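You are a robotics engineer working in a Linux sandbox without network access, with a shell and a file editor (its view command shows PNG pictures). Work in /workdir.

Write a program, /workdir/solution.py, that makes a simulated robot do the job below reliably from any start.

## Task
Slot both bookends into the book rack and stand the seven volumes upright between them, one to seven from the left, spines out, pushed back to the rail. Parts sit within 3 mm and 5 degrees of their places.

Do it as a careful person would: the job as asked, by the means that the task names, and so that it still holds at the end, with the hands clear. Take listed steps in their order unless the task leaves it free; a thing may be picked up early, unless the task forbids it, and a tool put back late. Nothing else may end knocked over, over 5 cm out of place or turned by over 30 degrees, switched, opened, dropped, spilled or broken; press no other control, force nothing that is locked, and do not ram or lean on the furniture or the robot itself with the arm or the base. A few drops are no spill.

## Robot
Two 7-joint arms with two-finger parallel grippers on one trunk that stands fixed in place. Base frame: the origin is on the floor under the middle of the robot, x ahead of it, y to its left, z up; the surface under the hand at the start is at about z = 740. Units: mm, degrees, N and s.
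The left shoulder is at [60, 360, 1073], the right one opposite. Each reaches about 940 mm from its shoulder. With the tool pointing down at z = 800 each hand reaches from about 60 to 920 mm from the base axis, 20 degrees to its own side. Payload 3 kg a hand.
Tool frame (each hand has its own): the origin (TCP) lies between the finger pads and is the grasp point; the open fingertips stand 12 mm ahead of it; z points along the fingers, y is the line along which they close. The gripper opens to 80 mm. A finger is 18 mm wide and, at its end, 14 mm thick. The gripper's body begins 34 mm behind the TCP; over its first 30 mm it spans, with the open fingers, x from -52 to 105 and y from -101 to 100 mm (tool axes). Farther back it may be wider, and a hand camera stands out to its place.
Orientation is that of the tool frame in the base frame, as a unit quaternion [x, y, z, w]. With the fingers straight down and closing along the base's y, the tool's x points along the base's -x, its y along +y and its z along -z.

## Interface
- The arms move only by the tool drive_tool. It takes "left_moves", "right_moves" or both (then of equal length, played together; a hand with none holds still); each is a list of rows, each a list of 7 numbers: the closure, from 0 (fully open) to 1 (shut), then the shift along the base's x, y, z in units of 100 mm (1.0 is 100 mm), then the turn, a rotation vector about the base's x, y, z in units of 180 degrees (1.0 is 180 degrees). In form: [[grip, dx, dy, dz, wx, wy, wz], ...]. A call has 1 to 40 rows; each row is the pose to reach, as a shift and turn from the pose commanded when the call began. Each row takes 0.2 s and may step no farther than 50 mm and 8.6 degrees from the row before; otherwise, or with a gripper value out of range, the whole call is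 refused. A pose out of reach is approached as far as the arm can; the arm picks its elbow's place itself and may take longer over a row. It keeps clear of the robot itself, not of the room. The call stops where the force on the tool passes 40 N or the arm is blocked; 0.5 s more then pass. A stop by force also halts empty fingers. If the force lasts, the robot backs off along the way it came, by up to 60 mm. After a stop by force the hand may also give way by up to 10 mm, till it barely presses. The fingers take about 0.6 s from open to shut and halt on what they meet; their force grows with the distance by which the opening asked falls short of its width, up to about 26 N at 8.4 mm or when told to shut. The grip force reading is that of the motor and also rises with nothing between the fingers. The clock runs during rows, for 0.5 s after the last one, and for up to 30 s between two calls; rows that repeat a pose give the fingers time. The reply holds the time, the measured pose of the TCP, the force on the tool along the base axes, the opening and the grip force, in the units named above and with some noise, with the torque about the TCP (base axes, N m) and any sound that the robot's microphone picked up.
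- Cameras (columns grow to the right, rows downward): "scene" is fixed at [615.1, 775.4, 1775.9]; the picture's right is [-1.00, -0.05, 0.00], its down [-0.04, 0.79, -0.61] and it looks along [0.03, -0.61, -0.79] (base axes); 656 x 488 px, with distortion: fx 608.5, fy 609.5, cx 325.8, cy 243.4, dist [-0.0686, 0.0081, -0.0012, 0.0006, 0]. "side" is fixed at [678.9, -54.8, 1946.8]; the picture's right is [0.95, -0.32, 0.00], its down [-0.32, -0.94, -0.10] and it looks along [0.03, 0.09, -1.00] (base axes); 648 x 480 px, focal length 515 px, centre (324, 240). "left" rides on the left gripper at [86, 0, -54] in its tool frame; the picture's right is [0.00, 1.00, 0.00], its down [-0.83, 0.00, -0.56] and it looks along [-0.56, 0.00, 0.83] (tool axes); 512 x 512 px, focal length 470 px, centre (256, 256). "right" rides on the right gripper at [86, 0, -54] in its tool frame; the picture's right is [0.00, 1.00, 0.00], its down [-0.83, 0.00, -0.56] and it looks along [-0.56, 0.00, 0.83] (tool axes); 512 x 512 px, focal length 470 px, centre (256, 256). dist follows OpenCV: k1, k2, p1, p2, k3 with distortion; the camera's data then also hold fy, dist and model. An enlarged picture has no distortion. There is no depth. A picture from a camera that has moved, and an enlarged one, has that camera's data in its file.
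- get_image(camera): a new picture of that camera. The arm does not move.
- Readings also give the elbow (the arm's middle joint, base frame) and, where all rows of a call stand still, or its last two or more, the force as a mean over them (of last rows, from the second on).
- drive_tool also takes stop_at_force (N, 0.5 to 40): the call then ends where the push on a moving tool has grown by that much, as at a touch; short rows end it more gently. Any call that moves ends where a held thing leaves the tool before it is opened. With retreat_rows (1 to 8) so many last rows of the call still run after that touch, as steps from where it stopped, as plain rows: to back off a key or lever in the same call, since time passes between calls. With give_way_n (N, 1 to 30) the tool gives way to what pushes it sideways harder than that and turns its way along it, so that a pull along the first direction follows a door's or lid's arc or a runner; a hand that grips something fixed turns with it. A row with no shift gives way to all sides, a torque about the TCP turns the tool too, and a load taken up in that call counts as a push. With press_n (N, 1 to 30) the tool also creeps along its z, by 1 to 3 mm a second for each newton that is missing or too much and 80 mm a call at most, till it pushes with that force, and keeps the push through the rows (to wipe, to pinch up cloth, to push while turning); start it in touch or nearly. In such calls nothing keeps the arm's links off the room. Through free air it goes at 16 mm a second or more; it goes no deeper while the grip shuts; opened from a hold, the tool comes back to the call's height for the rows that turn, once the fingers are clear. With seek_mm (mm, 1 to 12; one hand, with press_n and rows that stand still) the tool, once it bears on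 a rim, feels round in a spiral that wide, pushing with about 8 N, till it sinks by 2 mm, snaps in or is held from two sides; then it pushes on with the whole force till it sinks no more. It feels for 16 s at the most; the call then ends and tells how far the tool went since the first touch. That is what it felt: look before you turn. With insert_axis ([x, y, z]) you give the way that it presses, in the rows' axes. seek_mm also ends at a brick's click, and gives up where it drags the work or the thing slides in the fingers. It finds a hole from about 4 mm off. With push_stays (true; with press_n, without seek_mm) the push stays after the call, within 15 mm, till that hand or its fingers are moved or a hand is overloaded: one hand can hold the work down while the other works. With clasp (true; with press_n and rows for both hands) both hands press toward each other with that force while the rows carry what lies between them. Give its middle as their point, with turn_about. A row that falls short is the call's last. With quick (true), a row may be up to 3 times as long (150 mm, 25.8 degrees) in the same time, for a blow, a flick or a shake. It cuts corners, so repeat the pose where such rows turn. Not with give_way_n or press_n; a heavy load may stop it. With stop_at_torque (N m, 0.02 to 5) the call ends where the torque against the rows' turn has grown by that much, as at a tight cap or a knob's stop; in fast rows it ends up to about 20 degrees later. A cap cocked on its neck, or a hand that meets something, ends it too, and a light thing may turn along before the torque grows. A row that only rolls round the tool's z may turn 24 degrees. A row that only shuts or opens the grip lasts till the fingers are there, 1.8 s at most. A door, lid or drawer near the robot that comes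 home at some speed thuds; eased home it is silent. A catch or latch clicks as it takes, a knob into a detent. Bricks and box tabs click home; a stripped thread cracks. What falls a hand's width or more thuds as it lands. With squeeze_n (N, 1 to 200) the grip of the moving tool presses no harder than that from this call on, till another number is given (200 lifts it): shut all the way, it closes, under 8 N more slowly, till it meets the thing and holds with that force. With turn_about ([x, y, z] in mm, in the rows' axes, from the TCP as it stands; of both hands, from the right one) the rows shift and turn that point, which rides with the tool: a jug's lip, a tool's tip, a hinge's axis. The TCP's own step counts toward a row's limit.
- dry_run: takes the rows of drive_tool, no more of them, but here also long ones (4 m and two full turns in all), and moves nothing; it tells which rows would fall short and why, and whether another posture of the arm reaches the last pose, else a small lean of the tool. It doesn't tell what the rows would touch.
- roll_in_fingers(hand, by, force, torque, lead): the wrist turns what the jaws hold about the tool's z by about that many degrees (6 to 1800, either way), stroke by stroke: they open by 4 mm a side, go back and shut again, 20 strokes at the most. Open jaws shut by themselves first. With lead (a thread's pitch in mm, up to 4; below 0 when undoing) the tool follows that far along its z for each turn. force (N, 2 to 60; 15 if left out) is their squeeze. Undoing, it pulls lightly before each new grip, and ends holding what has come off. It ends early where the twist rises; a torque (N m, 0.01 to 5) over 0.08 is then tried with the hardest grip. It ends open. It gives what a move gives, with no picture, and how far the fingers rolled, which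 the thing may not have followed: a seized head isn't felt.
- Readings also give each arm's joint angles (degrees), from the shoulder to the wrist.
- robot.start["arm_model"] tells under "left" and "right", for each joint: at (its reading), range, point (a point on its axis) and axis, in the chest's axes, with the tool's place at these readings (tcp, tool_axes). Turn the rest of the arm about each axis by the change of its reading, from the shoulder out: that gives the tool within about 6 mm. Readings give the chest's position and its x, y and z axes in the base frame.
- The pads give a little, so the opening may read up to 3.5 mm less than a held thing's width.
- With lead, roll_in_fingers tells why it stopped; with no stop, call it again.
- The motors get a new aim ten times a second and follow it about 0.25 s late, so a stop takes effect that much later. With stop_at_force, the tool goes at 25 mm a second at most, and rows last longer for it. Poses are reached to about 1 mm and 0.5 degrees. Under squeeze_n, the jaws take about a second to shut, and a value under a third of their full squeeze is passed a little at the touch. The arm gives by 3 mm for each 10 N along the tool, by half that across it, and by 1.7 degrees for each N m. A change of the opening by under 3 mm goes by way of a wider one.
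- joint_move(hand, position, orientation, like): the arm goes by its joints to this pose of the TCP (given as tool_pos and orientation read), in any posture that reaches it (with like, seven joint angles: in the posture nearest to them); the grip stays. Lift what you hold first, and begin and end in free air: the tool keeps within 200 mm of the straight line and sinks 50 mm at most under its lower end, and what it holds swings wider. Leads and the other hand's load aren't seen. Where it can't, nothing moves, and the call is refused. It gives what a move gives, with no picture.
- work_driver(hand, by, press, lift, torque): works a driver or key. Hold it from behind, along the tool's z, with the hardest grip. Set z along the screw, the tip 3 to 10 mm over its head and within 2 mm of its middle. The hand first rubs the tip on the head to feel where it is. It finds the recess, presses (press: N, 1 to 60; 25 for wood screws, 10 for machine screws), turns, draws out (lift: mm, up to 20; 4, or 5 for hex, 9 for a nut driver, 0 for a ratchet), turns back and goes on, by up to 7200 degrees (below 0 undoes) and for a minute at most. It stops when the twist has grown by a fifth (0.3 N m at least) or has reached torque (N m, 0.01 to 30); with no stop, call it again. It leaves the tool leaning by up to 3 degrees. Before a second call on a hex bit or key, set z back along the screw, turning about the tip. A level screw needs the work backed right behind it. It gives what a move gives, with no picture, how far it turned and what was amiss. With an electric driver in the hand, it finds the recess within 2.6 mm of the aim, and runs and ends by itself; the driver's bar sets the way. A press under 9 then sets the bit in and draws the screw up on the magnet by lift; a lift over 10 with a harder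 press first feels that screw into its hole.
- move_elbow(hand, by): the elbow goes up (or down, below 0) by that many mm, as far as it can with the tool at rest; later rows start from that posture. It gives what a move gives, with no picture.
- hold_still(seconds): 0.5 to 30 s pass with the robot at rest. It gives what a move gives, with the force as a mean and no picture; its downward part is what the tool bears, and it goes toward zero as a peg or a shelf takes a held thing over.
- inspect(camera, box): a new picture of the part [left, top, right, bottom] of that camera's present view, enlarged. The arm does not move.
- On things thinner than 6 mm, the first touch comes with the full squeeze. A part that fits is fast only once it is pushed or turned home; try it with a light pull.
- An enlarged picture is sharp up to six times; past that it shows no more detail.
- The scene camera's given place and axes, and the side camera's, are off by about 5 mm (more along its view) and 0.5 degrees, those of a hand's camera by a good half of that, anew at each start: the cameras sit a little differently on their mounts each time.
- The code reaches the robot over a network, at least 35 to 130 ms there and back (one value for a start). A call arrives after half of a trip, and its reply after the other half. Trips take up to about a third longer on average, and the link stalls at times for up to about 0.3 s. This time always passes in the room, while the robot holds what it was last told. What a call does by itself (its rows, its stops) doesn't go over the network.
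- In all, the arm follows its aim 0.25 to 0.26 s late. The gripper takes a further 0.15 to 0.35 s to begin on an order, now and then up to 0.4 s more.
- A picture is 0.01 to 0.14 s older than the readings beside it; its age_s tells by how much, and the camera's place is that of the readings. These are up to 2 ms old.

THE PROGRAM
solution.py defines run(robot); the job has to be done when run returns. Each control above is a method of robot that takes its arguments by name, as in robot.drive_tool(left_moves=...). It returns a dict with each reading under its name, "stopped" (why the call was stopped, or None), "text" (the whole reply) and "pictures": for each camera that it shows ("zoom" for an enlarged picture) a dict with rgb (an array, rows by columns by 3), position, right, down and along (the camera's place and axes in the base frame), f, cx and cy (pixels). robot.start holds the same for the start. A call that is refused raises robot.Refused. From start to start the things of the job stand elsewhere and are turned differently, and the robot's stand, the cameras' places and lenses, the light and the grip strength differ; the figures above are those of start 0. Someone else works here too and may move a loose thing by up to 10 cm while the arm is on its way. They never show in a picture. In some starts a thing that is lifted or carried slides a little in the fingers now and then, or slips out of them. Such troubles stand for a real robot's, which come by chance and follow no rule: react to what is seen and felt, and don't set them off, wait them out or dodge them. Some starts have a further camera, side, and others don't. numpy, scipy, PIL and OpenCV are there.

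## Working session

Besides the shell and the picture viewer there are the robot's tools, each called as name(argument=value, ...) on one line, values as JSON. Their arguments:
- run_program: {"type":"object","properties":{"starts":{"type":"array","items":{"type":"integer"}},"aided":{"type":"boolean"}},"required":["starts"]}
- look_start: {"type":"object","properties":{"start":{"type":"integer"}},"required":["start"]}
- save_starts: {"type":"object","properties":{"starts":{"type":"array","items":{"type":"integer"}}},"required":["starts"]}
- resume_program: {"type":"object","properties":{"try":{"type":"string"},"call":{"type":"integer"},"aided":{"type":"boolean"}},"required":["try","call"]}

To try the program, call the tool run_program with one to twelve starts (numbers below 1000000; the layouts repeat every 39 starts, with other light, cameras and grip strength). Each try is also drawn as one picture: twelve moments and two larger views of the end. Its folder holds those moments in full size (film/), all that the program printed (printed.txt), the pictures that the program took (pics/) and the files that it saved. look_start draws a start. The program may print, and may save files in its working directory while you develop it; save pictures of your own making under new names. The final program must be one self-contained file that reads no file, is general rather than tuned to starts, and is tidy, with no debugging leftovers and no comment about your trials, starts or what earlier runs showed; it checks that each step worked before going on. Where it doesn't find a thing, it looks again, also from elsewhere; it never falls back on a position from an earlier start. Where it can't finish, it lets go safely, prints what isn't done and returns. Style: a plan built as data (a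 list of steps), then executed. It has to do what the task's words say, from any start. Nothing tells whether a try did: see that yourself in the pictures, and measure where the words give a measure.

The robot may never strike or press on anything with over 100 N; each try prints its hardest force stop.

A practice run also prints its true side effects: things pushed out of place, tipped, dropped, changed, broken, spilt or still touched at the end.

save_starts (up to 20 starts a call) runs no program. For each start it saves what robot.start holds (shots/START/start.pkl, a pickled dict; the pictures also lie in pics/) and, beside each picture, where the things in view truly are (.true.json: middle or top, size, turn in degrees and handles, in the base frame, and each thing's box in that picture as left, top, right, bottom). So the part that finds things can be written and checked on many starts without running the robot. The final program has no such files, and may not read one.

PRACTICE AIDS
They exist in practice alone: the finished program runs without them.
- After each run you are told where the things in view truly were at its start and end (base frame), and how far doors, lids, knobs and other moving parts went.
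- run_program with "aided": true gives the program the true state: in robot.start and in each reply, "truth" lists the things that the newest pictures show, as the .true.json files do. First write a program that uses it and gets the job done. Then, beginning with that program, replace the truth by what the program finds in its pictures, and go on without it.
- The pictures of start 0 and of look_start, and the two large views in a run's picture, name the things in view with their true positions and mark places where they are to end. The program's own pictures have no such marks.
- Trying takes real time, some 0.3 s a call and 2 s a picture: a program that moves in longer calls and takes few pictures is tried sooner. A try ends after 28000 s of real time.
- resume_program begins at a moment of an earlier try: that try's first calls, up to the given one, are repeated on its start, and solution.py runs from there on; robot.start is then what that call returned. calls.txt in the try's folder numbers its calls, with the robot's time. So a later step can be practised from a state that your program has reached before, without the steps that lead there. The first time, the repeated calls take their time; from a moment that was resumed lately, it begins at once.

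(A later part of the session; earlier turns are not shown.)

```bash
cd /workdir && cat src/70_job.py
```

```text
# ---------------------------------------------------------------- the job

LOOKOUTS = [("left", 545, 180), ("right", 545, -270), ("left", 355, 180), ("right", 355, -270),
            ("left", 680, 260), ("right", 680, -200), ("left", 460, 340), ("right", 460, -100),
            ("left", 600, 40), ("right", 600, -400)]
FOOT = (0, 0, -BOOK_HEIGHT / 2)
CORNER = np.array([0, -PLATE[1] / 2, -PLATE[2] / 2])
LAST = max(THICKNESS)


def size_of(thing):
    return volume_size(thing) if thing in THICKNESS else PLATE


def meeting_pose(giver):
    """Where a volume is passed on: tilted, its spine toward the giver and its top toward the taker."""
    return shift(600, 0, 1050) @ turn("z", 90 + SIDE[giver] * 90) @ turn("x", -45)


class Job:
    """What is known of the things, and the steps that move them. A thing is a volume's
    number, or for a bookend the name of the hand on whose side it waits."""

    def __init__(self, robot):
        self.arms = Arms(robot)
        self.rack = None
        self.rack_trail = []    # every place where the rack has stood
        self.rail_grips = []    # every tool pose at which the rack has been reached for
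        self.sought = set(THICKNESS)    # the volumes whose place is not known, or in doubt
        self.stored = {}        # thing: its pose in its holder, as last seen there
        self.held = {}          # thing: the hand, and the tool's pose in the thing's frame
        self.placed = {}        # thing: its pose in the rack's frame
        self.worker = {}        # thing: the hand that put it there
        self.slots = {}         # bookend: -1 for the left slot, 1 for the right one
        self.spines = {}        # volume: the Pattern of its spine
        self.slid = dict.fromkeys(THICKNESS, 0.0)    # volume: how far it has been slid in its holder

    def home(self, number):
        return self.stored[number] @ shift(z=-self.slid[number])

    def waiting(self):
        return set(THICKNESS) - set(self.placed) - set(self.held)

    def boxes(self):
        """The volumes and bookends, as boxes that may block a view."""
        poses = {**self.stored, **{thing: self.rack @ pose for thing, pose in self.placed.items()},
                 **{thing: self.arms.tool(hand) @ inverse(grip) for thing, (hand, grip) in self.held.items()}}
        return [box(pose, size_of(thing) + (4 if thing in THICKNESS else 12, 4, 4)) for thing, pose in poses.items()]

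    def free_hands(self):
        return [hand for hand in HANDS if not self.arms.loaded(hand)]

    def approach(self, tool, opening, hand=None):
        """Brings the free hand that reaches it best to a pose, the given one if that will do."""
        hand = max(self.free_hands(), key=lambda h: min(spare_reach(h, raised(tool, CLEAR_EMPTY)), 20) + (h == hand))
        self.arms.park(OTHER[hand])
        self.arms.travel(hand, tool, opening=opening)
        return hand

    def clear_hands(self):
        for hand in sorted(HANDS, key=lambda hand: -SIDE[hand] * self.arms.tool(hand)[1, 3]):
            self.arms.park(hand)

    def regroup(self):
        """After a trouble: draws the hands back and looks afresh at what may have moved."""
        self.clear_hands()
        for thing, (hand, _) in list(self.held.items()):
            if not self.arms.loaded(hand):
                del self.held[thing]
                if thing in THICKNESS:
                    self.sought.add(thing)
                    self.reseat(thing)
        if self.rack is not None and not self.measure_rack(self.rack):
            self.find_rack()
        if self.stored and self.sought:
            self.find_volumes()

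    def let_go(self):
        self.put_back()
        self.clear_hands()

    # ------------------------------------------------------------ finding things

    def overviews(self):
        """Pictures of the table from above, from one place after another."""
        for hand, x, y in LOOKOUTS:
            if hand in self.free_hands():
                self.arms.park(OTHER[hand])
                self.arms.travel(hand, shift(x, y, 1230) @ turn("y", 10) @ DOWN, opening=80)
                yield self.arms.look(hand)

    def find_rack(self):
        self.clear_hands()
        fixed = (self.arms.look(camera) for camera in self.arms.robot.start["pictures"] if camera not in HANDS)
        for view in itertools.chain(fixed, self.overviews()):
            rack = spot_rack(view)
            if rack is not None and self.measure_rack(rack):
                return
        raise Trouble("the rack is not to be seen")

    def measure_rack(self, rack):
        """Looks at the rack from several sides. That gives its place, and the hand cameras' true poses."""
        views, middle = [], carry(rack, (0, 0, DECK))
        for hand in self.free_hands():
            self.arms.park(OTHER[hand])
            rings = ([aimed(middle, SIDE[hand] * yaw, tilt, distance) for tilt, distance in
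                      ((5, 330), (15, 370), (25, 440))] for yaw in range(20, -81, -10))
            rings = [[pose for pose in ring if spare_reach(hand, pose) > 15] for ring in rings]
            poses = [ring[0] for ring in rings if ring]
            for k in sorted({0, len(poses) // 2, len(poses) - 1} if poses else ()):
                self.arms.travel(hand, poses[k], opening=80)
                views.append(self.arms.look(hand))
        if not views:
            return False
        mounts = dict(self.arms.mounts)
        rack, _ = fit_rack(views, rack, (24, 12), self.boxes())
        rack, (rim, _) = fit_rack(views, rack, (10, 5, 3, 2), self.boxes(), None if self.placed else mounts)
        log("measure", len(views), xyz(rack), rim, miss("book rack", rack), *mounts.values())  # dev
        if rim > 0.75:
            self.rack, self.arms.mounts = rack, mounts
            self.rack_trail.append(rack)
        return rim > 0.75

    def check_rack(self, view):
        """Brings the rack's place up to date."""
        rack, (rim, _) = fit_rack([view], self.rack, (16, 8, 4, 2), self.boxes())
        log("  rack", difference(np.eye(4), inverse(self.rack) @ rack)[[0, 1, 5]], rim, miss("book rack", rack))  # dev
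        if rim < 0.7:
            raise Trouble("the rack is not where it was")
        self.rack = rack

    def find_volumes(self):
        views, matches, found = self.overviews(), [], {}
        while not self.sought <= set(found):
            view = next(views, None)
            if view is None:
                raise Trouble(f"volumes {sorted(self.sought - set(found))} are not to be seen")
            matches += spine_matches(view)
            found = best_matches(matches)
        self.stored.update({number: book for number, book in found.items() if number in self.waiting()})
        self.sought.clear()
        log("volumes", *["%d %s" % (n, found[n][:2, 3]) for n in sorted(found)])  # dev

    def find_bookend(self, hand):
        """Looks for a bookend beyond either end of the row of volumes on this side."""
        row = sorted((book for book in map(self.home, THICKNESS) if nearer_hand(book) == hand),
                     key=lambda book: -SIDE[hand] * book[1, 3])
        self.arms.park(OTHER[hand])
        for book, outward in zip(row[:1] + row[-1:], (SIDE[hand], -SIDE[hand])):
            guess = on_table(*book[:2, 3], wrap(2 * yaw_of(book) + 180) / 2 - 90, TABLE + HOLDER_FLOOR)
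            guess = guess @ shift(-outward * (HOLDER_PITCH + 1.5), 0, PLATE[2] / 2)
            for yaw in (70, 45):
                tool = within_reach(hand, guess @ shift(-outward * 40, 0, 200) @ turn("z", -outward * yaw) @ FRONT)
                if spare_reach(hand, tool) > 5:
                    self.arms.travel(hand, tool, opening=80)
                    plate, score = fit_bookend(self.arms.look(hand), guess, 12, 12)
                    log("bookend", hand, score, miss("slot-in bookend", plate))  # dev
                    if score > 18:
                        self.stored[hand] = on_table(*carry(plate, (0, 0, 30))[:2], yaw_of(guess), guess[2, 3])
                        return
        self.sought |= self.waiting()
        raise Trouble(f"the bookend on the {hand} is not to be seen")

    # ------------------------------------------------------------ making the work reachable

    def set_rack(self):
        """Moves the rack until both hands reach all of it."""
        for _ in range(8):
            planner = RackPlanner({number: self.home(number) for number in THICKNESS},
                                  [self.stored[hand] for hand in HANDS if hand in self.stored], self.rack_trail)
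            if planner.well_placed(self.rack[None])[0]:
                return
            self.let_go()
            ways = (way for way in planner.moves(self.rack)
                    if all(max(apart(self.rack @ way[1], tried)) > 6 for tried in self.rail_grips))
            for hand, grip, path, lifted in itertools.islice(ways, 30):
                path = planner.carried(hand, grip, self.rack, path[0]) if lifted else path
                before = self.rack @ grip @ shift(z=-45)
                if self.arms.can_follow(hand, [raised(before, CLEAR_EMPTY), before,
                                               *[rack @ grip for rack in (self.rack, *path)]]):
                    log("move rack", hand, "lift" if lifted else "tow", grip[:3, 3], grip[:3, 2], xyz(path[-1]))  # dev
                    self.move_rack(hand, grip, path, lifted)
                    break
            else:
                self.rail_grips.clear()
                break
        raise Trouble("the rack cannot be brought within reach of both hands")

    def move_rack(self, hand, grip, path, lifted):
        """Takes the rack by its rail and moves it; whatever happens, sets it down and finds it again."""
        arms, tool = self.arms, self.rack @ grip
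        self.rail_grips.append(tool)
        arms.travel(hand, raised(tool @ shift(z=-45), CLEAR_EMPTY), opening=42)
        arms.go(hand, tool @ shift(z=-45), step=20)
        holds = arms.feel(hand, tool, 6, 2) < 3 and 10 < arms.grip(hand, 0) < 26
        if holds and lifted:
            arms.drive(hand, way(hand, tool, shift(z=12) @ tool, 4) + [shift(z=12) @ tool] * 3)
            holds = arms.force(hand)[2] < -11 and abs(arms.reading[hand + "_torque"] @ tool[:3, 1]) < 0.35
        log("  rail", holds, arms.width(hand), arms.reading[hand + "_ft_force"], arms.reading[hand + "_torque"] @ tool[:3, :3])  # dev
        if holds:
            poses = route(hand, [arms.tool(hand), *(path @ grip)], 16 if lifted else 5)
            arms.drive(hand, poses, **{} if lifted else {"stop_at_force": 22})
        if lifted and arms.loaded(hand):
            arms.feel(hand, (0, 0, tool[2, 3] - 2 - arms.tool(hand)[2, 3]), 16, 2)
        rack, holds = arms.tool(hand) @ inverse(grip), holds and arms.loaded(hand)
        log("  down", holds, xyz(rack), arms.width(hand), arms.reading[hand + "_ft_force"], arms.reading[hand + "_torque"])  # dev
        arms.grip(hand, 42)
        arms.go(hand, arms.tool(hand) @ shift(z=-45), step=15)
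        if not (holds and self.measure_rack(on_table(*rack[:2, 3], yaw_of(rack)))):
            self.find_rack()

    def slide_volumes(self):
        """Slides those volumes along their holder that the filled rack would keep the hand from."""
        for number in THICKNESS:
            if -20 <= offset_needed(self.stored[number], self.rack[None])[0] <= 6:
                continue
            wanted = np.clip(1.1 * offset_needed(self.home(number), self.rack[None])[0], -MOST_SLIDE, MOST_SLIDE)
            if abs(wanted - self.slid[number]) < 1:
                continue
            self.put_back()
            hand = self.grasp_volume(number, 0)
            start = self.arms.tool(hand)
            self.arms.go(hand, shift(z=4) @ start, step=4)
            self.arms.feel(hand, self.stored[number][:3, 2] * (wanted - self.slid[number]), 6, 3)
            self.arms.feel(hand, (0, 0, -5), 4)
            slide = (self.arms.tool(hand) - start)[:3, 3] @ self.stored[number][:3, 2]
            self.stored[number] = self.stored[number] @ shift(z=slide)
            self.slid[number] += slide
            log("  slid", number, wanted, slide)  # dev
            self.release(number, 5)

    # ------------------------------------------------------------ taking things and passing them on

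    def hover(self, hand, tool, opening):
        """Brings the open fingers to just over a grip."""
        self.arms.opening[hand] = opening
        self.arms.go(hand, raised(tool, self.arms.tool(hand)[2, 3]), shift(z=48) @ tool)
        self.arms.settle(hand, (0, 0, 0), tool[:3, 3], 0.6)

    def take(self, thing, hand, pose, grip):
        """Moves the open fingers in, shuts them, and makes sure that they have the thing."""
        arms, start, opening = self.arms, self.arms.tool(hand), self.arms.opening[hand]
        for aside in (0, 2.2, -2.2):
            if aside:
                arms.go(hand, arms.tool(hand) @ shift(z=-6), start @ shift(0, aside, 5))
            left = arms.feel(hand, (pose @ grip @ shift(y=aside) - arms.tool(hand))[:3, 3], 6, 2)
            if left < 16:
                break
        width = arms.grip(hand, 0) if left < 16 else 0
        log("  take", thing, aside, left, width, arms.reading[hand + "_ft_force"], arms.reading[hand + "_torque"])  # dev
        if abs(width - size_of(thing)[0]) > 0.9:
            arms.grip(hand, opening)
            arms.go(hand, start, step=10)
            raise Trouble(f"the {hand} hand did not get what it reached for")
        self.held[thing] = hand, centred(inverse(pose) @ arms.tool(hand))

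    def release(self, thing, play):
        """Opens the fingers by that much more than a thing's thickness and lifts them off it."""
        hand = self.held.pop(thing)[0]
        self.arms.grip(hand, size_of(thing)[0] + play)
        self.arms.go(hand, shift(z=50) @ self.arms.tool(hand), step=12)

    def put_back(self):
        """Stands what the hands hold in its holder again."""
        for thing, (hand, grip) in list(self.held.items()):
            tool = self.stored[thing] @ (BY_SPINE if thing in THICKNESS else BY_EDGE)
            hanging = inverse(grip)[2]
            tool[2, 3] = TABLE + HOLDER_FLOOR + hanging[3] + np.abs(hanging[:3]) @ size_of(thing) / 2
            self.arms.park(OTHER[hand])
            self.arms.travel(hand, shift(z=OVER_HOLDERS) @ tool)
            for aside in (0, 2.5, -2.5):
                self.arms.go(hand, tool @ shift(0, aside, -50), step=10)
                if self.arms.feel(hand, (0, 0, -53), 4, 2) < 12:
                    break
            self.release(thing, 5)

    def look_at_spine(self, number):
        """A close picture of a volume's place in its holder, from the hand that is to take it."""
        hand = nearer_hand(self.home(number))
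        self.arms.park(OTHER[hand])
        self.arms.travel(hand, self.stored[number] @ BY_SPINE @ shift(20, 0, -136), opening=60)
        return hand, self.arms.look(hand)

    def reseat(self, number):
        """If a fallen volume leans out of its holder, draws its spine back over its place so that it drops in."""
< truncated lines 288-299 >
...        arms.grip(hand, THICKNESS[number] + 8)
            arms.feel(hand, -(aside + 4 * np.sign(aside)) * place[:3, 0], 8, 2)
            arms.go(hand, shift(z=40) @ arms.tool(hand), step=10)

    def grasp_volume(self, number, offset=None):
        """Takes a volume in its holder by the spine, off its middle as far as the rack makes necessary."""
        if offset is None:
            offset = np.clip(offset_needed(self.stored[number], self.rack[None])[0], -60, MOST_TOPWARD)
        grip = shift(z=offset) @ BY_SPINE
        hand, view = self.look_at_spine(number)
        book, score = sketched_spine(number, 1).align(view, self.stored[number], (10, 0, 10, 0, 4, 0))
        best = max(sketched_spine(other, 1).align(view, book, (1, 0, 1, 0, 0, 0))[1] for other in THICKNESS)
        log("volume", number, offset, score, best, difference(self.stored[number], book)[[0, 1, 5]], miss(number, book))  # dev
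        there = score > max(0.7, best - 0.04)
        if there:
            self.stored[number], self.spines[number] = book, photographed_spine(view, number, book)
            self.hover(hand, book @ grip, THICKNESS[number] + 5)
            _, score = self.spines[number].align(self.arms.look(hand), book, (3, 2, 3, 0, 0, 0))
            log("  again", score)  # dev
        if not (there and score > 0.7):
            self.sought.add(number)
            raise Trouble(f"volume {number} is not where it was")
        self.take(number, hand, book, grip)
        return hand

    def check_hold(self, number, view):
        """Measures how a volume sits in the fingers."""
        (hand, grip), spine = self.held[number], self.spines[number]
        tool = self.arms.tool(hand)
        book, score = spine.align(view, tool @ inverse(grip), (1.9, 26, 26, 30, 0, 0), pivot=grip[:3, 3])
        log("  hold", score, difference(grip, inverse(book) @ tool)[:4], self.arms.width(hand), miss(number, book))  # dev
        if score < 0.7:
            raise Trouble(f"volume {number} is not seen in the {hand} hand")
        self.held[number] = hand, centred(inverse(book) @ tool)
        return self.held[number][1]

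    def pass_volume(self, number):
        """Passes a volume from the hand that has its spine to the one that takes its top."""
        arms, (giver, grip) = self.arms, self.held[number]
        taker, meeting = OTHER[giver], meeting_pose(giver)
        arms.park(taker)
        arms.travel(giver, meeting @ grip, 1040)
        arms.opening[taker] = THICKNESS[number] + 30
        aslant = meeting @ shift(SIDE[giver] * 35) @ BY_TOP @ turn("z", SIDE[giver] * -20)
        arms.go(taker, aslant @ shift(z=-110), aslant @ shift(z=-75))
        grip = self.check_hold(number, arms.look(taker))
        book = arms.tool(giver) @ inverse(grip)
        arms.go(taker, book @ BY_TOP @ shift(z=-50))
        self.take(number, taker, book, BY_TOP)
        arms.grip(giver, THICKNESS[number] + 22)
        arms.go(giver, arms.tool(giver) @ shift(z=-100))
        arms.park(giver)

    # ------------------------------------------------------------ the bookends

    def slot_bookend(self, hand):
        if not self.placed:
            self.set_rack()
            self.slide_volumes()
            ways = [{hand: end * SIDE[hand] for hand in HANDS} for end in (-1, 1)]
            self.slots = max(ways, key=lambda slots: min(
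                spare_reach(hand, self.rack @ bookend_place(end) @ shift(z=OVER_HOLDERS) @ BY_EDGE)
                for hand, end in slots.items()))
        if hand not in self.held and hand not in self.placed:
            self.find_bookend(hand)
            self.hover(hand, self.stored[hand] @ BY_EDGE, 30)
            self.take(hand, hand, self.stored[hand], BY_EDGE)
            self.arms.go(hand, shift(z=40) @ self.arms.tool(hand), step=8)
        if hand in self.held:
            self.present_bookend(hand, self.slots[hand])
            self.insert_bookend(hand, self.slots[hand])
        plate, score = fit_bookend(self.front_view(hand), self.rack @ self.placed[hand], 3, 3)
        log("  slotted", score, difference(self.placed[hand], inverse(self.rack) @ plate)[[0, 1, 4]], miss("slot-in bookend", plate))  # dev
        if score < 9:
            raise Doubt(f"the {hand} bookend is not seen in its slot")

    def present_bookend(self, hand, end):
        """Rests a bookend on the deck beside its slot and grips it anew, which sets it square in
        the fingers. Then measures where its foot is."""
        arms, grip = self.arms, self.held[hand][1]
        resting = shift(-end * 14, 0, SLOT_DEPTH) @ bookend_place(end)
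        arms.park(OTHER[hand])
        arms.travel(hand, self.rack @ resting @ shift(z=OVER_HOLDERS - SLOT_DEPTH) @ grip, 1020)
        self.check_rack(arms.look(hand))
        arms.go(hand, self.rack @ resting @ shift(z=65) @ grip, step=15)
        arms.feel(hand, (0, 0, -57), 4, 3)
        self.check_rack(arms.look(hand))
        arms.settle(hand, (0, 0, 0), (self.rack @ resting @ grip)[:3, 3], 1.5)
        left = arms.feel(hand, (0, 0, -12), 3)
        log("  rest", left, carry(inverse(self.rack) @ arms.tool(hand), carry(inverse(grip), CORNER)))  # dev
        arms.grip(hand, 7)
        arms.drive(hand, way(hand, arms.tool(hand), self.rack @ resting @ BY_EDGE, 4))
        arms.grip(hand, 0)
        grip = centred(inverse(self.rack @ resting) @ arms.tool(hand))
        self.held[hand] = hand, grip
        arms.go(hand, shift(z=8) @ arms.tool(hand), step=4)
        tip = plate_tip(arms.look(hand), arms.tool(hand) @ inverse(grip))
        if tip is None:
            raise Trouble(f"the foot of the {hand} bookend is not to be seen")
        self.held[hand] = hand, inverse(shift(*tip)) @ grip
        log("  tip", *tip, arms.width(hand), miss("slot-in bookend", arms.tool(hand) @ inverse(self.held[hand][1])))  # dev

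    def insert_bookend(self, hand, end):
        """Dips the near corner into the slot, draws it to the slot's end, levels the plate and sinks it."""
        arms, grip = self.arms, self.held[hand][1]
        corner = carry(inverse(grip), CORNER)

        def corner_at(x, y, z, pitch):
            return (self.rack @ shift(end * SLOT_X + x, y - SLOT_HALF[1], DECK + z)
                    @ turn("x", pitch) @ shift(*-CORNER) @ grip)

        def depth():
            return TABLE + DECK - carry(arms.tool(hand), corner)[2]

        for x in (0, 1.2, -1.2, 2.4, -2.4):
            arms.go(hand, corner_at(x, 6, 6, 4), step=8)
            arms.settle(hand, corner, carry(corner_at(x, 6, 6, 4), corner), 0.6)
            if arms.feel(hand, (0, 0, -10.5), 4) < 2.5:
                arms.feel(hand, corner_at(x, -1.5, -4.5, 4), 4)
                arms.feel(hand, corner_at(x, -2, -5.5, 0), 5)
                for _ in range(3):
                    log("   sink", depth(), arms.reading[hand + "_ft_force"], arms.reading[hand + "_torque"])  # dev
                    if arms.feel(hand, 0.15 * arms.force(hand) * (1, 1, 0) - (0, 0, SLOT_DEPTH + 1 - depth()), 6) < 3:
                        break
            log("  insert", x, depth(), arms.reading[hand + "_ft_force"], arms.reading[hand + "_torque"])  # dev
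            if depth() > SLOT_DEPTH - 6:
                self.placed[hand] = bookend_place(end)
                self.release(hand, 28)
                return
            arms.go(hand, shift(z=depth() + 8) @ arms.tool(hand), step=5)
        raise Trouble(f"the {hand} bookend does not go into its slot")

    def spread_bookend(self):
        """With one finger, tips the right bookend outward in its slot, so that the last volume fits in."""
        start = self.rack @ shift(SLOT_X - 10 + 40, -25, 205) @ FRONT
        hand = self.approach(start, 80)
        self.arms.settle(hand, (0, 0, 0), start[:3, 3])
        left = self.arms.feel(hand, (0, 0, -26), 4, 2)
        rest = self.arms.feel(hand, self.rack[:3, 0] * 13, 3)
        log("  spread", hand, left, rest)  # dev
        self.arms.go(hand, start, step=8)

    def snug_bookend(self, end):
        """Tips a bookend from whatever lean it has up against the volumes."""
        start, goal = (self.rack @ shift(end * (SLOT_X + x), -25, 178) @ FRONT for x in (32, 13.8))
        hand = self.approach(start, 0)
        left = self.arms.feel(hand, (goal - self.arms.tool(hand))[:3, 3], 3)
        self.arms.go(hand, start, step=3)
        log("  snug", left)  # dev

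    # ------------------------------------------------------------ the volumes

    def stand_volume(self, number):
        if number == LAST and number not in self.placed:
            self.spread_bookend()
        if number not in self.held and number not in self.placed:
            hand = self.grasp_volume(number)
            self.arms.go(hand, shift(z=40) @ self.arms.tool(hand), step=8)
        if number in self.held and abs(self.held[number][1][2, 2]) < 0.7:
            self.pass_volume(number)
        if number in self.held:
            self.set_down(number)
        self.push_home(number)
        self.check_row(number)

    def set_down(self, number):
        """Lowers a volume into the row, so far forward that the fingers stay in front of the others."""
        arms, (hand, grip), place = self.arms, self.held[number], volume_place(number)
        place[1, 3] = PROUD - grip[1, 3]
        arms.park(OTHER[hand])
        arms.travel(hand, self.rack @ place @ shift(5, 0, OVER_ROW) @ grip, 1070)
        view = arms.look(hand)
        grip = self.check_hold(number, view)
        self.check_rack(view)
        place[1, 3] = PROUD - grip[1, 3]
        foot, stand = carry(inverse(grip), FOOT), carry(self.rack @ place, FOOT)
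        for aside in (2.5, 4.5, 1) if number == LAST else (9, 14):
            entry = self.rack @ place @ shift(aside, 0, BOOK_HEIGHT + 10)
            arms.go(hand, entry @ grip, step=10)
            arms.settle(hand, foot, carry(entry, FOOT), 0.5)
            if arms.feel(hand, (0, 0, -26), 4, 1.5) < 2.5 or not arms.loaded(hand):
                break
        else:
            raise Trouble(f"volume {number} does not go into the row")
        if arms.feel(hand, stand + (0, 0, 6) - carry(arms.tool(hand), foot), 6, 4) > 12 and arms.loaded(hand):
            raise Trouble(f"volume {number} met something on its way down")
        if arms.loaded(hand):
            arms.settle(hand, foot, stand)
            left = arms.feel(hand, (0, 0, -15), 4, 0.8)
            log("  down", left, carry(inverse(self.rack) @ arms.tool(hand), foot) - carry(place, FOOT), arms.reading[hand + "_ft_force"], arms.reading[hand + "_torque"])  # dev
        self.worker[number], self.placed[number] = self.held.pop(number)[0], place
        arms.grip(hand, THICKNESS[number] + 12)
        arms.go(hand, self.rack @ shift(place[0, 3], -115, 165) @ FRONT, step=12)

    def push_home(self, number, deeper=0.0):
        """Pushes a volume back to the rail with the shut fingers. They first rise a little, to ease it
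        onto the deck, and then sink, so that it does not tip backward."""
        arms, hand, x = self.arms, self.worker[number], volume_place(number)[0, 3]
        start, *goals = self.rack @ shift(x, deeper) @ PUSH
        arms.grip(hand, 0)
        if apart(arms.tool(hand), start)[0] > 40:
            arms.park(OTHER[hand])
            arms.travel(hand, start)
        arms.go(hand, start, step=15)
        for goal, tries in zip(goals, (8, 2)):
            for _ in range(tries):
                left = arms.feel(hand, (goal - arms.tool(hand))[:3, 3], 6, 1.5)
                log("  push", left, arms.reading[hand + "_ft_force"])  # dev
                if left < 2:
                    break
        arms.go(hand, self.rack @ shift(x, -90, 152) @ FRONT, step=10)
        self.placed[number] = volume_place(number)

    def front_view(self, hand):
        view = self.arms.look(self.approach(self.rack @ shift(0, -170, 260) @ FRONT, 80, hand))
        self.check_rack(view)
        return view

    def volume_error(self, number, view):
        """How far a volume is to the right of and behind its place, and its lean; far off if it isn't seen."""
        place = self.rack @ volume_place(number)
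        book, score = self.spines[number].align(view, place, (4, 8, 0, 0, 2, 0), pivot=FOOT)
        log("  stands", number, score, difference(np.eye(4), inverse(place) @ book)[[0, 1, 4]], miss(number, book))  # dev
        return difference(np.eye(4), inverse(place) @ book)[[0, 1, 4]] if score > 0.75 else (0, -99, 0)

    def check_row(self, *numbers):
        """Looks at these volumes from the front, and pushes again those that are not back at the rail."""
        for repeat in range(3):
            view = self.front_view(self.worker[numbers[-1]])
            errors = {number: self.volume_error(number, view) for number in numbers}
            limit = max(-1.6, np.median([error[1] for error in errors.values()]) - 1.3)
            proud = [number for number in numbers if errors[number][1] < limit]
            if not proud or repeat == 2:
                break
            for number in proud:
                self.push_home(number, 0.5 * repeat)
        amiss = [number for number in numbers if (np.abs(errors[number]) > (3.5, 3, 3)).any()]
        if amiss:
            raise Doubt(f"volumes {amiss} are not seen in their places")


PLAN = [
    ("find the rack", Job.find_rack),
    ("find the volumes", Job.find_volumes),
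    *[(f"find the {hand} bookend", Job.find_bookend, hand) for hand in HANDS],
    ("set the rack within reach", Job.set_rack),
    ("make way for the hands", Job.slide_volumes),
    *[(f"slot the {hand} bookend", Job.slot_bookend, hand) for hand in HANDS],
    *[(f"stand volume {number}", Job.stand_volume, number) for number in THICKNESS],
    *[(f"close up the {side} end of the row", Job.snug_bookend, -SIDE[side]) for side in HANDS],
    ("check the row", Job.check_row, *THICKNESS),
    ("take the hands away", Job.clear_hands),
]
ATTEMPTS = 3


def attempt(job, name, action, *arguments):
    """Tries a step a few times. Returns None once it has worked, or else the last trouble."""
    log("==", name)  # dev
    trouble = None
    for _ in range(ATTEMPTS):
        try:
            if trouble:
                job.regroup()
            return action(job, *arguments)
        except Exception as caught:
            trouble = caught
            print(f"{name}: {trouble}")
            log("TROUBLE", trouble, "" if isinstance(trouble, Trouble) else __import__("traceback").format_exc())  # dev
            job.arms.look("scene")  # dev
    return trouble


def run(robot):
    job, undone = Job(robot), []
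    for index, step in enumerate(PLAN):
        trouble = attempt(job, *step)
        if isinstance(trouble, Doubt):
            undone.append(step[0])
        elif trouble:
            undone += [name for name, *_ in PLAN[index:]]
            attempt(job, "let go", Job.let_go)
            break
    print("Not done: " + ", ".join(undone) if undone else "Done.")
```

```bash
cd /workdir && cat src/10_head.py src/20_view.py src/30_rack.py src/60_arms.py
```

```text
"""Slots two bookends into a book rack and stands seven volumes between them.

The rack is first set down where both hands reach it. The volumes lie spine up, so
one hand lifts each by the spine and passes it to the other, which stands it on the
rack a little proud of the row and then pushes it back to the rail.

Frames (mm, degrees). Rack: origin on the table under its middle, x to the right as
seen from its front, y toward the rail, z up. Volume and bookend: origin in the middle,
x through the thickness, y from spine to fore-edge, z from foot to top.
"""
import itertools

import cv2
import numpy as np
from scipy.ndimage import gaussian_filter1d, maximum_filter
from scipy.optimize import least_squares
from scipy.spatial import ConvexHull, KDTree
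from scipy.spatial.transform import Rotation

HANDS = ("left", "right")
SIDE = {"left": 1, "right": -1}
OTHER = {"left": "right", "right": "left"}

TABLE = 740.0
RACK_HALF = (115.0, 68.0)
DECK, RAIL_TOP, RAIL_FACE = 28.0, 68.0, 54.0
SLOT_X, SLOT_HALF, SLOT_DEPTH = 82.5, (1.7, 50.6), 20.0
RACK_BEVEL, SLOT_BEVEL = 1.2, 2.2
HOLDER_FLOOR, HOLDER_PITCH = 8.0, 49.0
PLATE = np.array([2.0, 100.0, 165.0])
BOOK_DEPTH, BOOK_HEIGHT = 105.0, 150.0
THICKNESS = {1: 22.0, 2: 19.0, 3: 26.0, 4: 21.0, 5: 24.0, 6: 18.0, 7: 27.0}
COLOUR = {1: (165, 45, 45), 2: (215, 120, 45), 3: (210, 185, 45), 4: (55, 125, 70),
          5: (55, 145, 155), 6: (45, 85, 170), 7: (115, 75, 180)}


class Trouble(Exception):
    """A step did not work."""


class Doubt(Trouble):
    """A step was carried out, but a look at the result did not confirm it."""


# ---------------------------------------------------------------- poses

def shift(x=0.0, y=0.0, z=0.0):
    pose = np.eye(4)
    pose[:3, 3] = x, y, z
    return pose


def turn(axis, degrees):
    pose = np.eye(4)
    pose[:3, :3] = Rotation.from_euler(axis, degrees, degrees=True).as_matrix()
    return pose


def twist(six):
    """The pose given by a shift and a rotation vector; or many of them."""
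    six = np.array(six, float)
    pose = np.tile(np.eye(4), six.shape[:-1] + (1, 1))
    pose[..., :3, 3] = six[..., :3]
    pose[..., :3, :3] = Rotation.from_rotvec(six[..., 3:], degrees=True).as_matrix()
    return pose


def on_table(x, y, yaw, z=TABLE):
    return shift(x, y, z) @ turn("z", yaw)


def yaw_of(pose):
    return np.degrees(np.arctan2(pose[1, 0], pose[0, 0]))


def wrap(degrees):
    return (degrees + 180.0) % 360.0 - 180.0


def inverse(pose):
    return np.linalg.inv(pose)


def carry(pose, points):
    return np.asarray(points, float) @ pose[:3, :3].T + pose[:3, 3]


def carry_all(poses, points):
    """The points as carried by each of many poses."""
    return points @ poses[:, :3, :3].transpose(0, 2, 1) + poses[:, None, :3, 3]


def difference(start, end):
    """Shift and rotation vector, in base axes, from one pose to another."""
    spin = Rotation.from_matrix(end[:3, :3] @ start[:3, :3].T).as_rotvec(degrees=True)
    return np.concatenate([end[:3, 3] - start[:3, 3], spin])


def moved(pose, six):
    """The pose after a shift and a turn about its own origin, in base axes."""
    out = twist(six)
    out[:3, :3] = out[:3, :3] @ pose[:3, :3]
    out[:3, 3] += pose[:3, 3]
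    return out


def apart(a, b):
    six = difference(a, b)
    return np.linalg.norm(six[:3]), np.linalg.norm(six[3:])


def box(pose, size, centre=(0, 0, 0)):
    return pose @ shift(*centre), np.asarray(size, float) / 2


DOWN = turn("y", 180)

# ---------------------------------------------------------------- pictures

class View:
    """One picture with its camera. `mount` corrects the camera's given pose."""

    def __init__(self, picture, camera, mount=None, blockers=()):
        self.camera = camera
        self.rgb = np.asarray(picture["rgb"], np.float32)
        axes = np.column_stack([picture["right"], picture["down"], picture["along"]])
        self.given = shift(*picture["position"])
        self.given[:3, :3] = Rotation.from_matrix(axes).as_matrix()
        self.focal = np.array([picture["f"], picture.get("fy", picture["f"])], float)
        self.centre = np.array([picture["cx"], picture["cy"]], float) - 0.5
        self.dist = picture.get("dist")
        self.blockers = list(blockers)
        self.correct(np.zeros(6) if mount is None else mount)

    def correct(self, mount):
        self.pose = self.given @ twist(mount)
        self.eye = self.pose[:3, 3]

    def project(self, points):
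        local = (points - self.eye) @ self.pose[:3, :3]
        flat = local[..., :2] / np.maximum(local[..., 2:], 1e-3)
        if self.dist is not None:
            k1, k2, p1, p2, k3 = self.dist
            x, y = flat[..., 0], flat[..., 1]
            r = np.minimum(x * x + y * y, 1.0)
            s = 1 + r * (k1 + r * (k2 + r * k3))
            flat = np.stack([x * s + 2 * p1 * x * y + p2 * (r + 2 * x * x),
                             y * s + 2 * p2 * x * y + p1 * (r + 2 * y * y)], -1)
        return flat * self.focal + self.centre

    def sample(self, pixels, image=None):
        pixels = np.clip(pixels, -9, 9999).astype(np.float32)
        return cv2.remap(self.rgb if image is None else image, pixels, None,
                         cv2.INTER_LINEAR, borderMode=cv2.BORDER_REPLICATE)

    def softened(self, blur, place):
        """The picture blurred by so many mm at that place's distance."""
        return cv2.GaussianBlur(self.rgb, None, blur * self.focal[0] / np.linalg.norm(place - self.eye))

    def inside(self, pixels, margin=2):
        limit = np.array(self.rgb.shape[1::-1]) - 1 - margin
        return ((pixels > margin) & (pixels < limit)).all(-1)

    def hidden(self, points, boxes, beyond=False):
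        """Whether the sight line to each point (or on past it) meets one of the boxes."""
        hit = np.zeros(points.shape[:-1], bool)
        for pose, half in boxes:
            eye = (self.eye - pose[:3, 3]) @ pose[:3, :3]
            ray = (points - self.eye) @ pose[:3, :3]
            ray = np.where(np.abs(ray) < 1e-9, 1e-9, ray)
            a, b = (-half - eye) / ray, (half - eye) / ray
            enter, leave = np.minimum(a, b).max(-1), np.maximum(a, b).min(-1)
            hit |= (enter < leave) & (leave > 0) & (beyond | (enter < 1))
        return hit

    def shows(self, points, boxes=(), margin=2):
        return (self.inside(self.project(points), margin)
                & ~self.hidden(points, self.blockers + list(boxes)))

    def plan(self, xs, ys, z):
        """The picture redrawn on a level grid, and which cells of it are in view."""
        grid = np.stack([*np.meshgrid(xs, ys, indexing="ij"), np.full((len(xs), len(ys)), z)], -1)
        return self.sample(self.project(grid)), self.shows(grid)


def hand_boxes(tool, opening):
    boxes = [box(tool, (54, 204, 60), (0, 0, -64)), box(tool, (28, 34, 44), (-39, 0, -64))]
    for s in (1, -1):
        boxes.append(box(tool, (23, 19, 24), (0, s * (opening / 2 + 7.5), 2)))
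        boxes.append(box(tool, (27, 29, 32), (0, s * (opening / 2 + 14), -24)))
    return boxes


def outline(view, pose, size, centre=(0, 0, 0), bevel=0.0, spacing=5.0):
    """Points on the outline of a box as the camera sees it, in the frame of `pose`,
    each with its edge's direction and the outward direction."""
    half, centre = np.asarray(size, float) / 2 - bevel, np.asarray(centre, float)
    eye = carry(inverse(pose), view.eye) - centre
    found = [np.zeros((0, 3, 3))]
    for k in range(3):
        i, j = (k + 1) % 3, (k + 2) % 3
        count = int((2 * half[k] - 3) // spacing)
        for si, sj in itertools.product((1, -1), repeat=2):
            if count < 1 or (si * eye[i] > half[i]) == (sj * eye[j] > half[j]):
                continue
            corner, along = np.zeros(3), np.eye(3)[k]
            corner[i], corner[j] = si * half[i], sj * half[j]
            out = np.cross(along, eye - corner)
            out *= np.sign(out @ corner) / np.linalg.norm(out)
            steps = (np.arange(count) - (count - 1) / 2) * spacing
            points = centre + corner + bevel * out + steps[:, None] * along
            found.append(np.stack(np.broadcast_arrays(points, along, out), 1))
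    return np.concatenate(found)


def find_edges(view, image, pose, marks, reach, least):
    """Looks across each outline point for the place where `image` falls off outward.
    Returns the points that have one, the pixel found and the direction of search."""
    if not len(marks):
        return np.zeros((0, 3)), np.zeros((0, 2)), np.zeros((0, 2))
    at, ahead, outside = (view.project(carry(pose, marks[:, 0] + step))
                          for step in (0, marks[:, 1], marks[:, 2]))
    along = (ahead - at) / np.maximum(np.linalg.norm(ahead - at, axis=1, keepdims=True), 1e-6)
    normal = along[:, ::-1] * (1, -1)
    normal *= np.sign(((outside - at) * normal).sum(1, keepdims=True))
    offsets = np.arange(-reach - 1, reach + 1.01, 0.5)
    line = at[:, None] + offsets[:, None] * normal[:, None]
    profile = np.mean([view.sample(line + k * along[:, None], image) for k in (-2, -1, 0, 1, 2)], 0)
    fall = -2 * gaussian_filter1d(profile, 1.5, axis=1, order=1, mode="nearest")
    best = (fall * (1 - 0.5 * (offsets / (reach + 1)) ** 2))[:, 1:-1].argmax(1) + 1
    rows = np.arange(len(best))
    best = np.clip(best + np.argmax([fall[rows, best + k] for k in (-1, 0, 1)], 0) - 1, 1, len(offsets) - 2)
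    a, b, c = (fall[rows, best + k] for k in (-1, 0, 1))
    place = offsets[best] + 0.25 * (a - c) / np.minimum(a - 2 * b + c, -1e-6)
    good = (b > least) & (b >= a) & (b >= c)
    return marks[good, 0], (at + place[:, None] * normal)[good], normal[good]


def edge_errors(view, pose, edges):
    points, pixels, normals = edges
    return ((view.project(carry(pose, points)) - pixels) * normals).sum(1)


def robust(errors, scale):
    """Errors reshaped so that their squares level off for outliers."""
    return np.sign(errors) * scale * np.sqrt(np.log1p((errors / scale) ** 2))


# ---------------------------------------------------------------- seeing the rack

RACK_PARTS = [((2 * RACK_HALF[0], 2 * RACK_HALF[1], DECK), (0, 0, DECK / 2)),
              ((2 * RACK_HALF[0], RACK_HALF[1] - RAIL_FACE, RAIL_TOP),
               (0, (RACK_HALF[1] + RAIL_FACE) / 2, RAIL_TOP / 2))]


def rack_boxes(rack, shrink=0.0):
    return [box(rack, np.array(size) - 2 * shrink, centre) for size, centre in RACK_PARTS]


def rack_edges(view, rack, reach, others=()):
    """Edges found on the rack's outline and on the lips of its slots, and how many of
    each were looked for."""
    rim = np.concatenate([outline(view, rack, *part, bevel=RACK_BEVEL) for part in RACK_PARTS])
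    rim = rim[rim[:, 0, 2] > 3]
    rim = rim[~view.hidden(carry(rack, rim[:, 0] + 1.5 * rim[:, 2]), rack_boxes(rack), beyond=True)]
    lips = []
    for s in (1, -1):
        inner, outer = SLOT_X - SLOT_HALF[0], SLOT_X + SLOT_HALF[0]
        for a, b in ((0, s * inner), (s * outer, s * RACK_HALF[0])):
            marks = outline(view, rack, (abs(b - a), 2 * SLOT_HALF[1] - 8, DECK),
                            ((a + b) / 2, 0, DECK / 2), SLOT_BEVEL)
            lips.append(marks[(np.abs(marks[:, 0, 0] - s * SLOT_X) < 4.5) & (marks[:, 1, 1] > 0.5)
                              & (marks[:, 0, 2] > DECK - 4)])
    lips = np.concatenate(lips)
    red, green, blue = np.moveaxis(view.rgb, 2, 0)
    found, counts = [], []
    for marks, image in ((rim, red - blue), (lips, green)):
        marks = marks[view.shows(carry(rack, marks[:, 0]), [*others, *rack_boxes(rack, 1.5)], 4)]
        found.append(find_edges(view, image, rack, marks, reach, 2.5))
        counts.append(len(marks))
    return found, counts


def fit_rack(views, rack, reaches=(12, 6, 3), others=(), mounts=None):
    """Fits the rack's place to the pictures, and with `mounts` the hand cameras' poses too.
    Returns the pose and the shares of outline and of slot lips that were confirmed."""
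    names = sorted({view.camera for view in views} & set(mounts or ()))
    spread = np.tile([2, 2, 2, 0.3, 0.3, 0.3], len(names))
    start = [rack[0, 3], rack[1, 3], yaw_of(rack)]
    x = np.concatenate([start, *[mounts[name] for name in names]])

    def errors(x):
        for k, name in enumerate(names):
            for view in views:
                if view.camera == name:
                    view.correct(x[3 + 6 * k:9 + 6 * k])
        return [np.concatenate([edge_errors(view, on_table(*x[:3]), edges[kind])
                                for view, (edges, _) in zip(views, seen)]) for kind in (0, 1)]

    for reach in reaches:
        seen = [rack_edges(view, on_table(*x[:3]), reach, others) for view in views]
        x = least_squares(lambda x: np.concatenate([robust(np.concatenate(errors(x)), reach / 6),
                                                    x[3:] / spread, (x[:3] - start) * 0.02]), x).x
    asked = np.sum([counts for _, counts in seen], 0)
    shares = [(np.abs(e) < 1.5).sum() / max(n, 12) for e, n in zip(errors(x), asked)]
    for k, name in enumerate(names):
        mounts[name] = x[3 + 6 * k:9 + 6 * k]
    return on_table(*x[:3]), shares


def rack_guesses(view, count=3, cell=5.0):
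    """The places, best first, where the picture has a rack-sized patch of light wood."""
    xs, ys = np.arange(150, 1200, cell), np.arange(-600, 600, cell)
    plan, shown = view.plan(xs, ys, TABLE + DECK + 8)
    hue, saturation, value = np.moveaxis(cv2.cvtColor(plan / 255, cv2.COLOR_RGB2HSV), 2, 0)
    wood = (np.abs(hue - 34) < 15) & (saturation > 0.2) & (saturation < 0.8) & shown
    if wood.sum() < 150:
        return []
    wood = wood * np.clip(value / np.percentile(value[wood], 75), 0, 1)
    evidence = ((wood - 0.3) * shown).astype(np.float32)
    u, v = np.meshgrid(*[np.arange(-32, 33) * cell] * 2, indexing="ij")
    yaws, scores = np.arange(0, 180, 6), []
    for yaw in np.radians(yaws):
        beyond = np.maximum(np.abs(u * np.cos(yaw) + v * np.sin(yaw)) - RACK_HALF[0],
                            np.abs(v * np.cos(yaw) - u * np.sin(yaw)) - RACK_HALF[1])
        kernel = (beyond < 0) - 1.5 * ((beyond > 8) & (beyond < 28))
        scores.append(cv2.filter2D(evidence, -1, kernel, borderType=cv2.BORDER_CONSTANT))
    best, which = np.max(scores, 0), np.argmax(scores, 0)
    peaks = np.argwhere((best == maximum_filter(best, 21)) & (best > 250))
    peaks = sorted(peaks, key=lambda p: -best[tuple(p)])[:count]
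    return [on_table(xs[i], ys[j], yaws[which[i, j]]) for i, j in peaks]


def spot_rack(view, others=()):
    """The rack's pose if the picture shows it beyond doubt, else None."""
    for guess in rack_guesses(view):
        fits = [fit_rack([view], guess @ turn("z", flip), (24, 12, 6, 3), others) for flip in (0, 180)]
        rack, (rim, lips) = max(fits, key=lambda fit: sum(fit[1]))
        if rim > 0.7 and lips > 0.5:
            return rack
    return None


# ---------------------------------------------------------------- moving the hands

CLEAR_EMPTY, CLEAR_LOADED = 965.0, 1075.0


def way(hand, start, goal, step):
    """Poses on a straight line, turning the way round that the wrist can follow."""
    first, last = wrist_angles(hand, start)[0], wrist_angles(hand, goal)[0]
    leaning = turn("z", -first) @ start
    lean = difference(leaning, turn("z", -last) @ goal) * (0, 0, 0, 1, 1, 1)
    count = max(apart(start, goal)[0] / step, (abs(last - first) + np.linalg.norm(lean)) / min(7, step / 4), 1)
    poses = []
    for part in np.linspace(0, 1, int(np.ceil(count)) + 1)[1:]:
        poses.append(turn("z", first + part * (last - first)) @ twist(part * lean) @ leaning)
        poses[-1][:3, 3] = start[:3, 3] + part * (goal[:3, 3] - start[:3, 3])
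    return poses


def route(hand, poses, step):
    """The ways from each of the poses to the next."""
    return [pose for start, goal in zip(poses, poses[1:]) if max(apart(start, goal)) > 0.1
            for pose in way(hand, start, goal, step)]


def raised(pose, height):
    return shift(z=max(height - pose[2, 3], 0)) @ pose


def aimed(target, yaw, tilt, distance):
    """The tool pose from which the hand's camera looks straight at the target."""
    return (shift(*target) @ turn("z", yaw) @ turn("y", -tilt) @ DOWN
            @ shift(0.561 * distance - 86, 0, 54 - 0.828 * distance))


class Arms:
    """The two hands: their readings, their moves and their cameras."""

    def __init__(self, robot):
        self.robot, self.reading = robot, robot.start
        self.opening = {hand: 80.0 for hand in HANDS}
        self.mounts = {hand: np.zeros(6) for hand in HANDS}

    def tool(self, hand):
        pose = shift(*self.reading[hand + "_tool_pos"])
        pose[:3, :3] = Rotation.from_quat(self.reading[hand + "_orientation"]).as_matrix()
        return pose

    def width(self, hand):
        return self.reading[hand + "_gripper_width"]

    def force(self, hand):
        return np.array(self.reading[hand + "_ft_force"])

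    def loaded(self, hand):
        return self.opening[hand] == 0 and self.width(hand) > 0.9

    def look(self, camera):
        picture = self.robot.get_image(camera=camera)["pictures"][camera]
        hands = [part for hand in HANDS for part in hand_boxes(self.tool(hand), self.width(hand))]
        return View(picture, camera, self.mounts.get(camera), hands)

    def rows(self, hand, poses):
        sixes = np.array([difference(self.tool(hand), pose) for pose in poses]) / np.repeat((100, 180), 3)
        return {hand + "_moves": [[1 - self.opening[hand] / 80, *six] for six in sixes.round(6).tolist()]}

    def drive(self, hand, poses, **options):
        """Plays the poses as rows. Returns why the robot stopped on the way, or None."""
        while poses:
            count = next((k for k, pose in enumerate(poses[:40]) if apart(self.tool(hand), pose)[1] > 100), 40)
            self.reading = self.robot.drive_tool(**self.rows(hand, poses[:count]), **options)
            if self.reading["stopped"] or apart(self.tool(hand), poses[:count][-1])[0] > 10:
                return self.reading["stopped"]
            poses = poses[count:]
        return None

    def can_follow(self, hand, goals):
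        poses = route(hand, [self.tool(hand), *goals], 40)
        poses = poses[::-(len(poses) // 40 + 1)][::-1]
        return "every row is in reach" in self.robot.dry_run(**self.rows(hand, poses))["text"]

    def go(self, hand, *goals, step=40.0):
        """Moves through free air to one pose after another, and makes sure of each."""
        for goal in goals:
            if apart(self.tool(hand), goal)[0] < 2 and apart(self.tool(hand), goal)[1] < 0.7:
                continue
            for _ in range(3):
                stopped = self.drive(hand, way(hand, self.tool(hand), goal, step) + [goal])
                if stopped:
                    raise Trouble(f"the {hand} hand was stopped: {stopped}")
                distance, angle = apart(self.tool(hand), goal)
                if distance < 4 and angle < 2.5:
                    break
            else:
                raise Trouble(f"the {hand} hand does not reach {goal[:3, 3].round()}")

    def travel(self, hand, goal, height=None, opening=None):
        """Goes to the goal at a height where neither the hand nor its load meets anything.
        The fingers take their new opening once they are up there."""
        clear, step = (CLEAR_LOADED, 25) if self.loaded(hand) else (CLEAR_EMPTY, 40)
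        start, end = (within_reach(hand, raised(pose, height or clear)) for pose in (self.tool(hand), goal))
        self.go(hand, start, step=step)
        if opening is not None:
            self.opening[hand] = opening
        self.go(hand, end, goal, step=step)

    def park(self, hand):
        self.travel(hand, shift(400, SIDE[hand] * 430, 1100) @ DOWN)
        if abs(self.reading[hand + "_joint angles"][2]) > 25:
            self.reading = self.robot.move_elbow(hand=hand, by=200)

    def settle(self, hand, point, target, within=0.4):
        """Without turning, brings a point of the tool's frame to the target's x and y."""
        for _ in range(6):
            error = (target - carry(self.tool(hand), point))[:2]
            if np.linalg.norm(error) < within:
                break
            error *= 1 if np.linalg.norm(error) > 1.5 else 0.6
            self.drive(hand, way(hand, self.tool(hand), shift(*error) @ self.tool(hand), 10))

    def feel(self, hand, goal, force, step=1.0):
        """Moves to a pose, or by an offset, until the hand meets something. Returns the way left."""
        start = self.tool(hand)
        goal = goal if np.ndim(goal) == 2 else shift(*goal) @ start
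        self.drive(hand, way(hand, start, goal, step), stop_at_force=force)
        return float((goal - self.tool(hand))[:3, 3] @ (goal - start)[:3, 3] / apart(start, goal)[0])

    def grip(self, hand, opening, **options):
        """Opens or shuts the fingers. Returns their width."""
        self.opening[hand] = opening
        self.drive(hand, [self.tool(hand)] * 4, **options)
        return self.width(hand)
```

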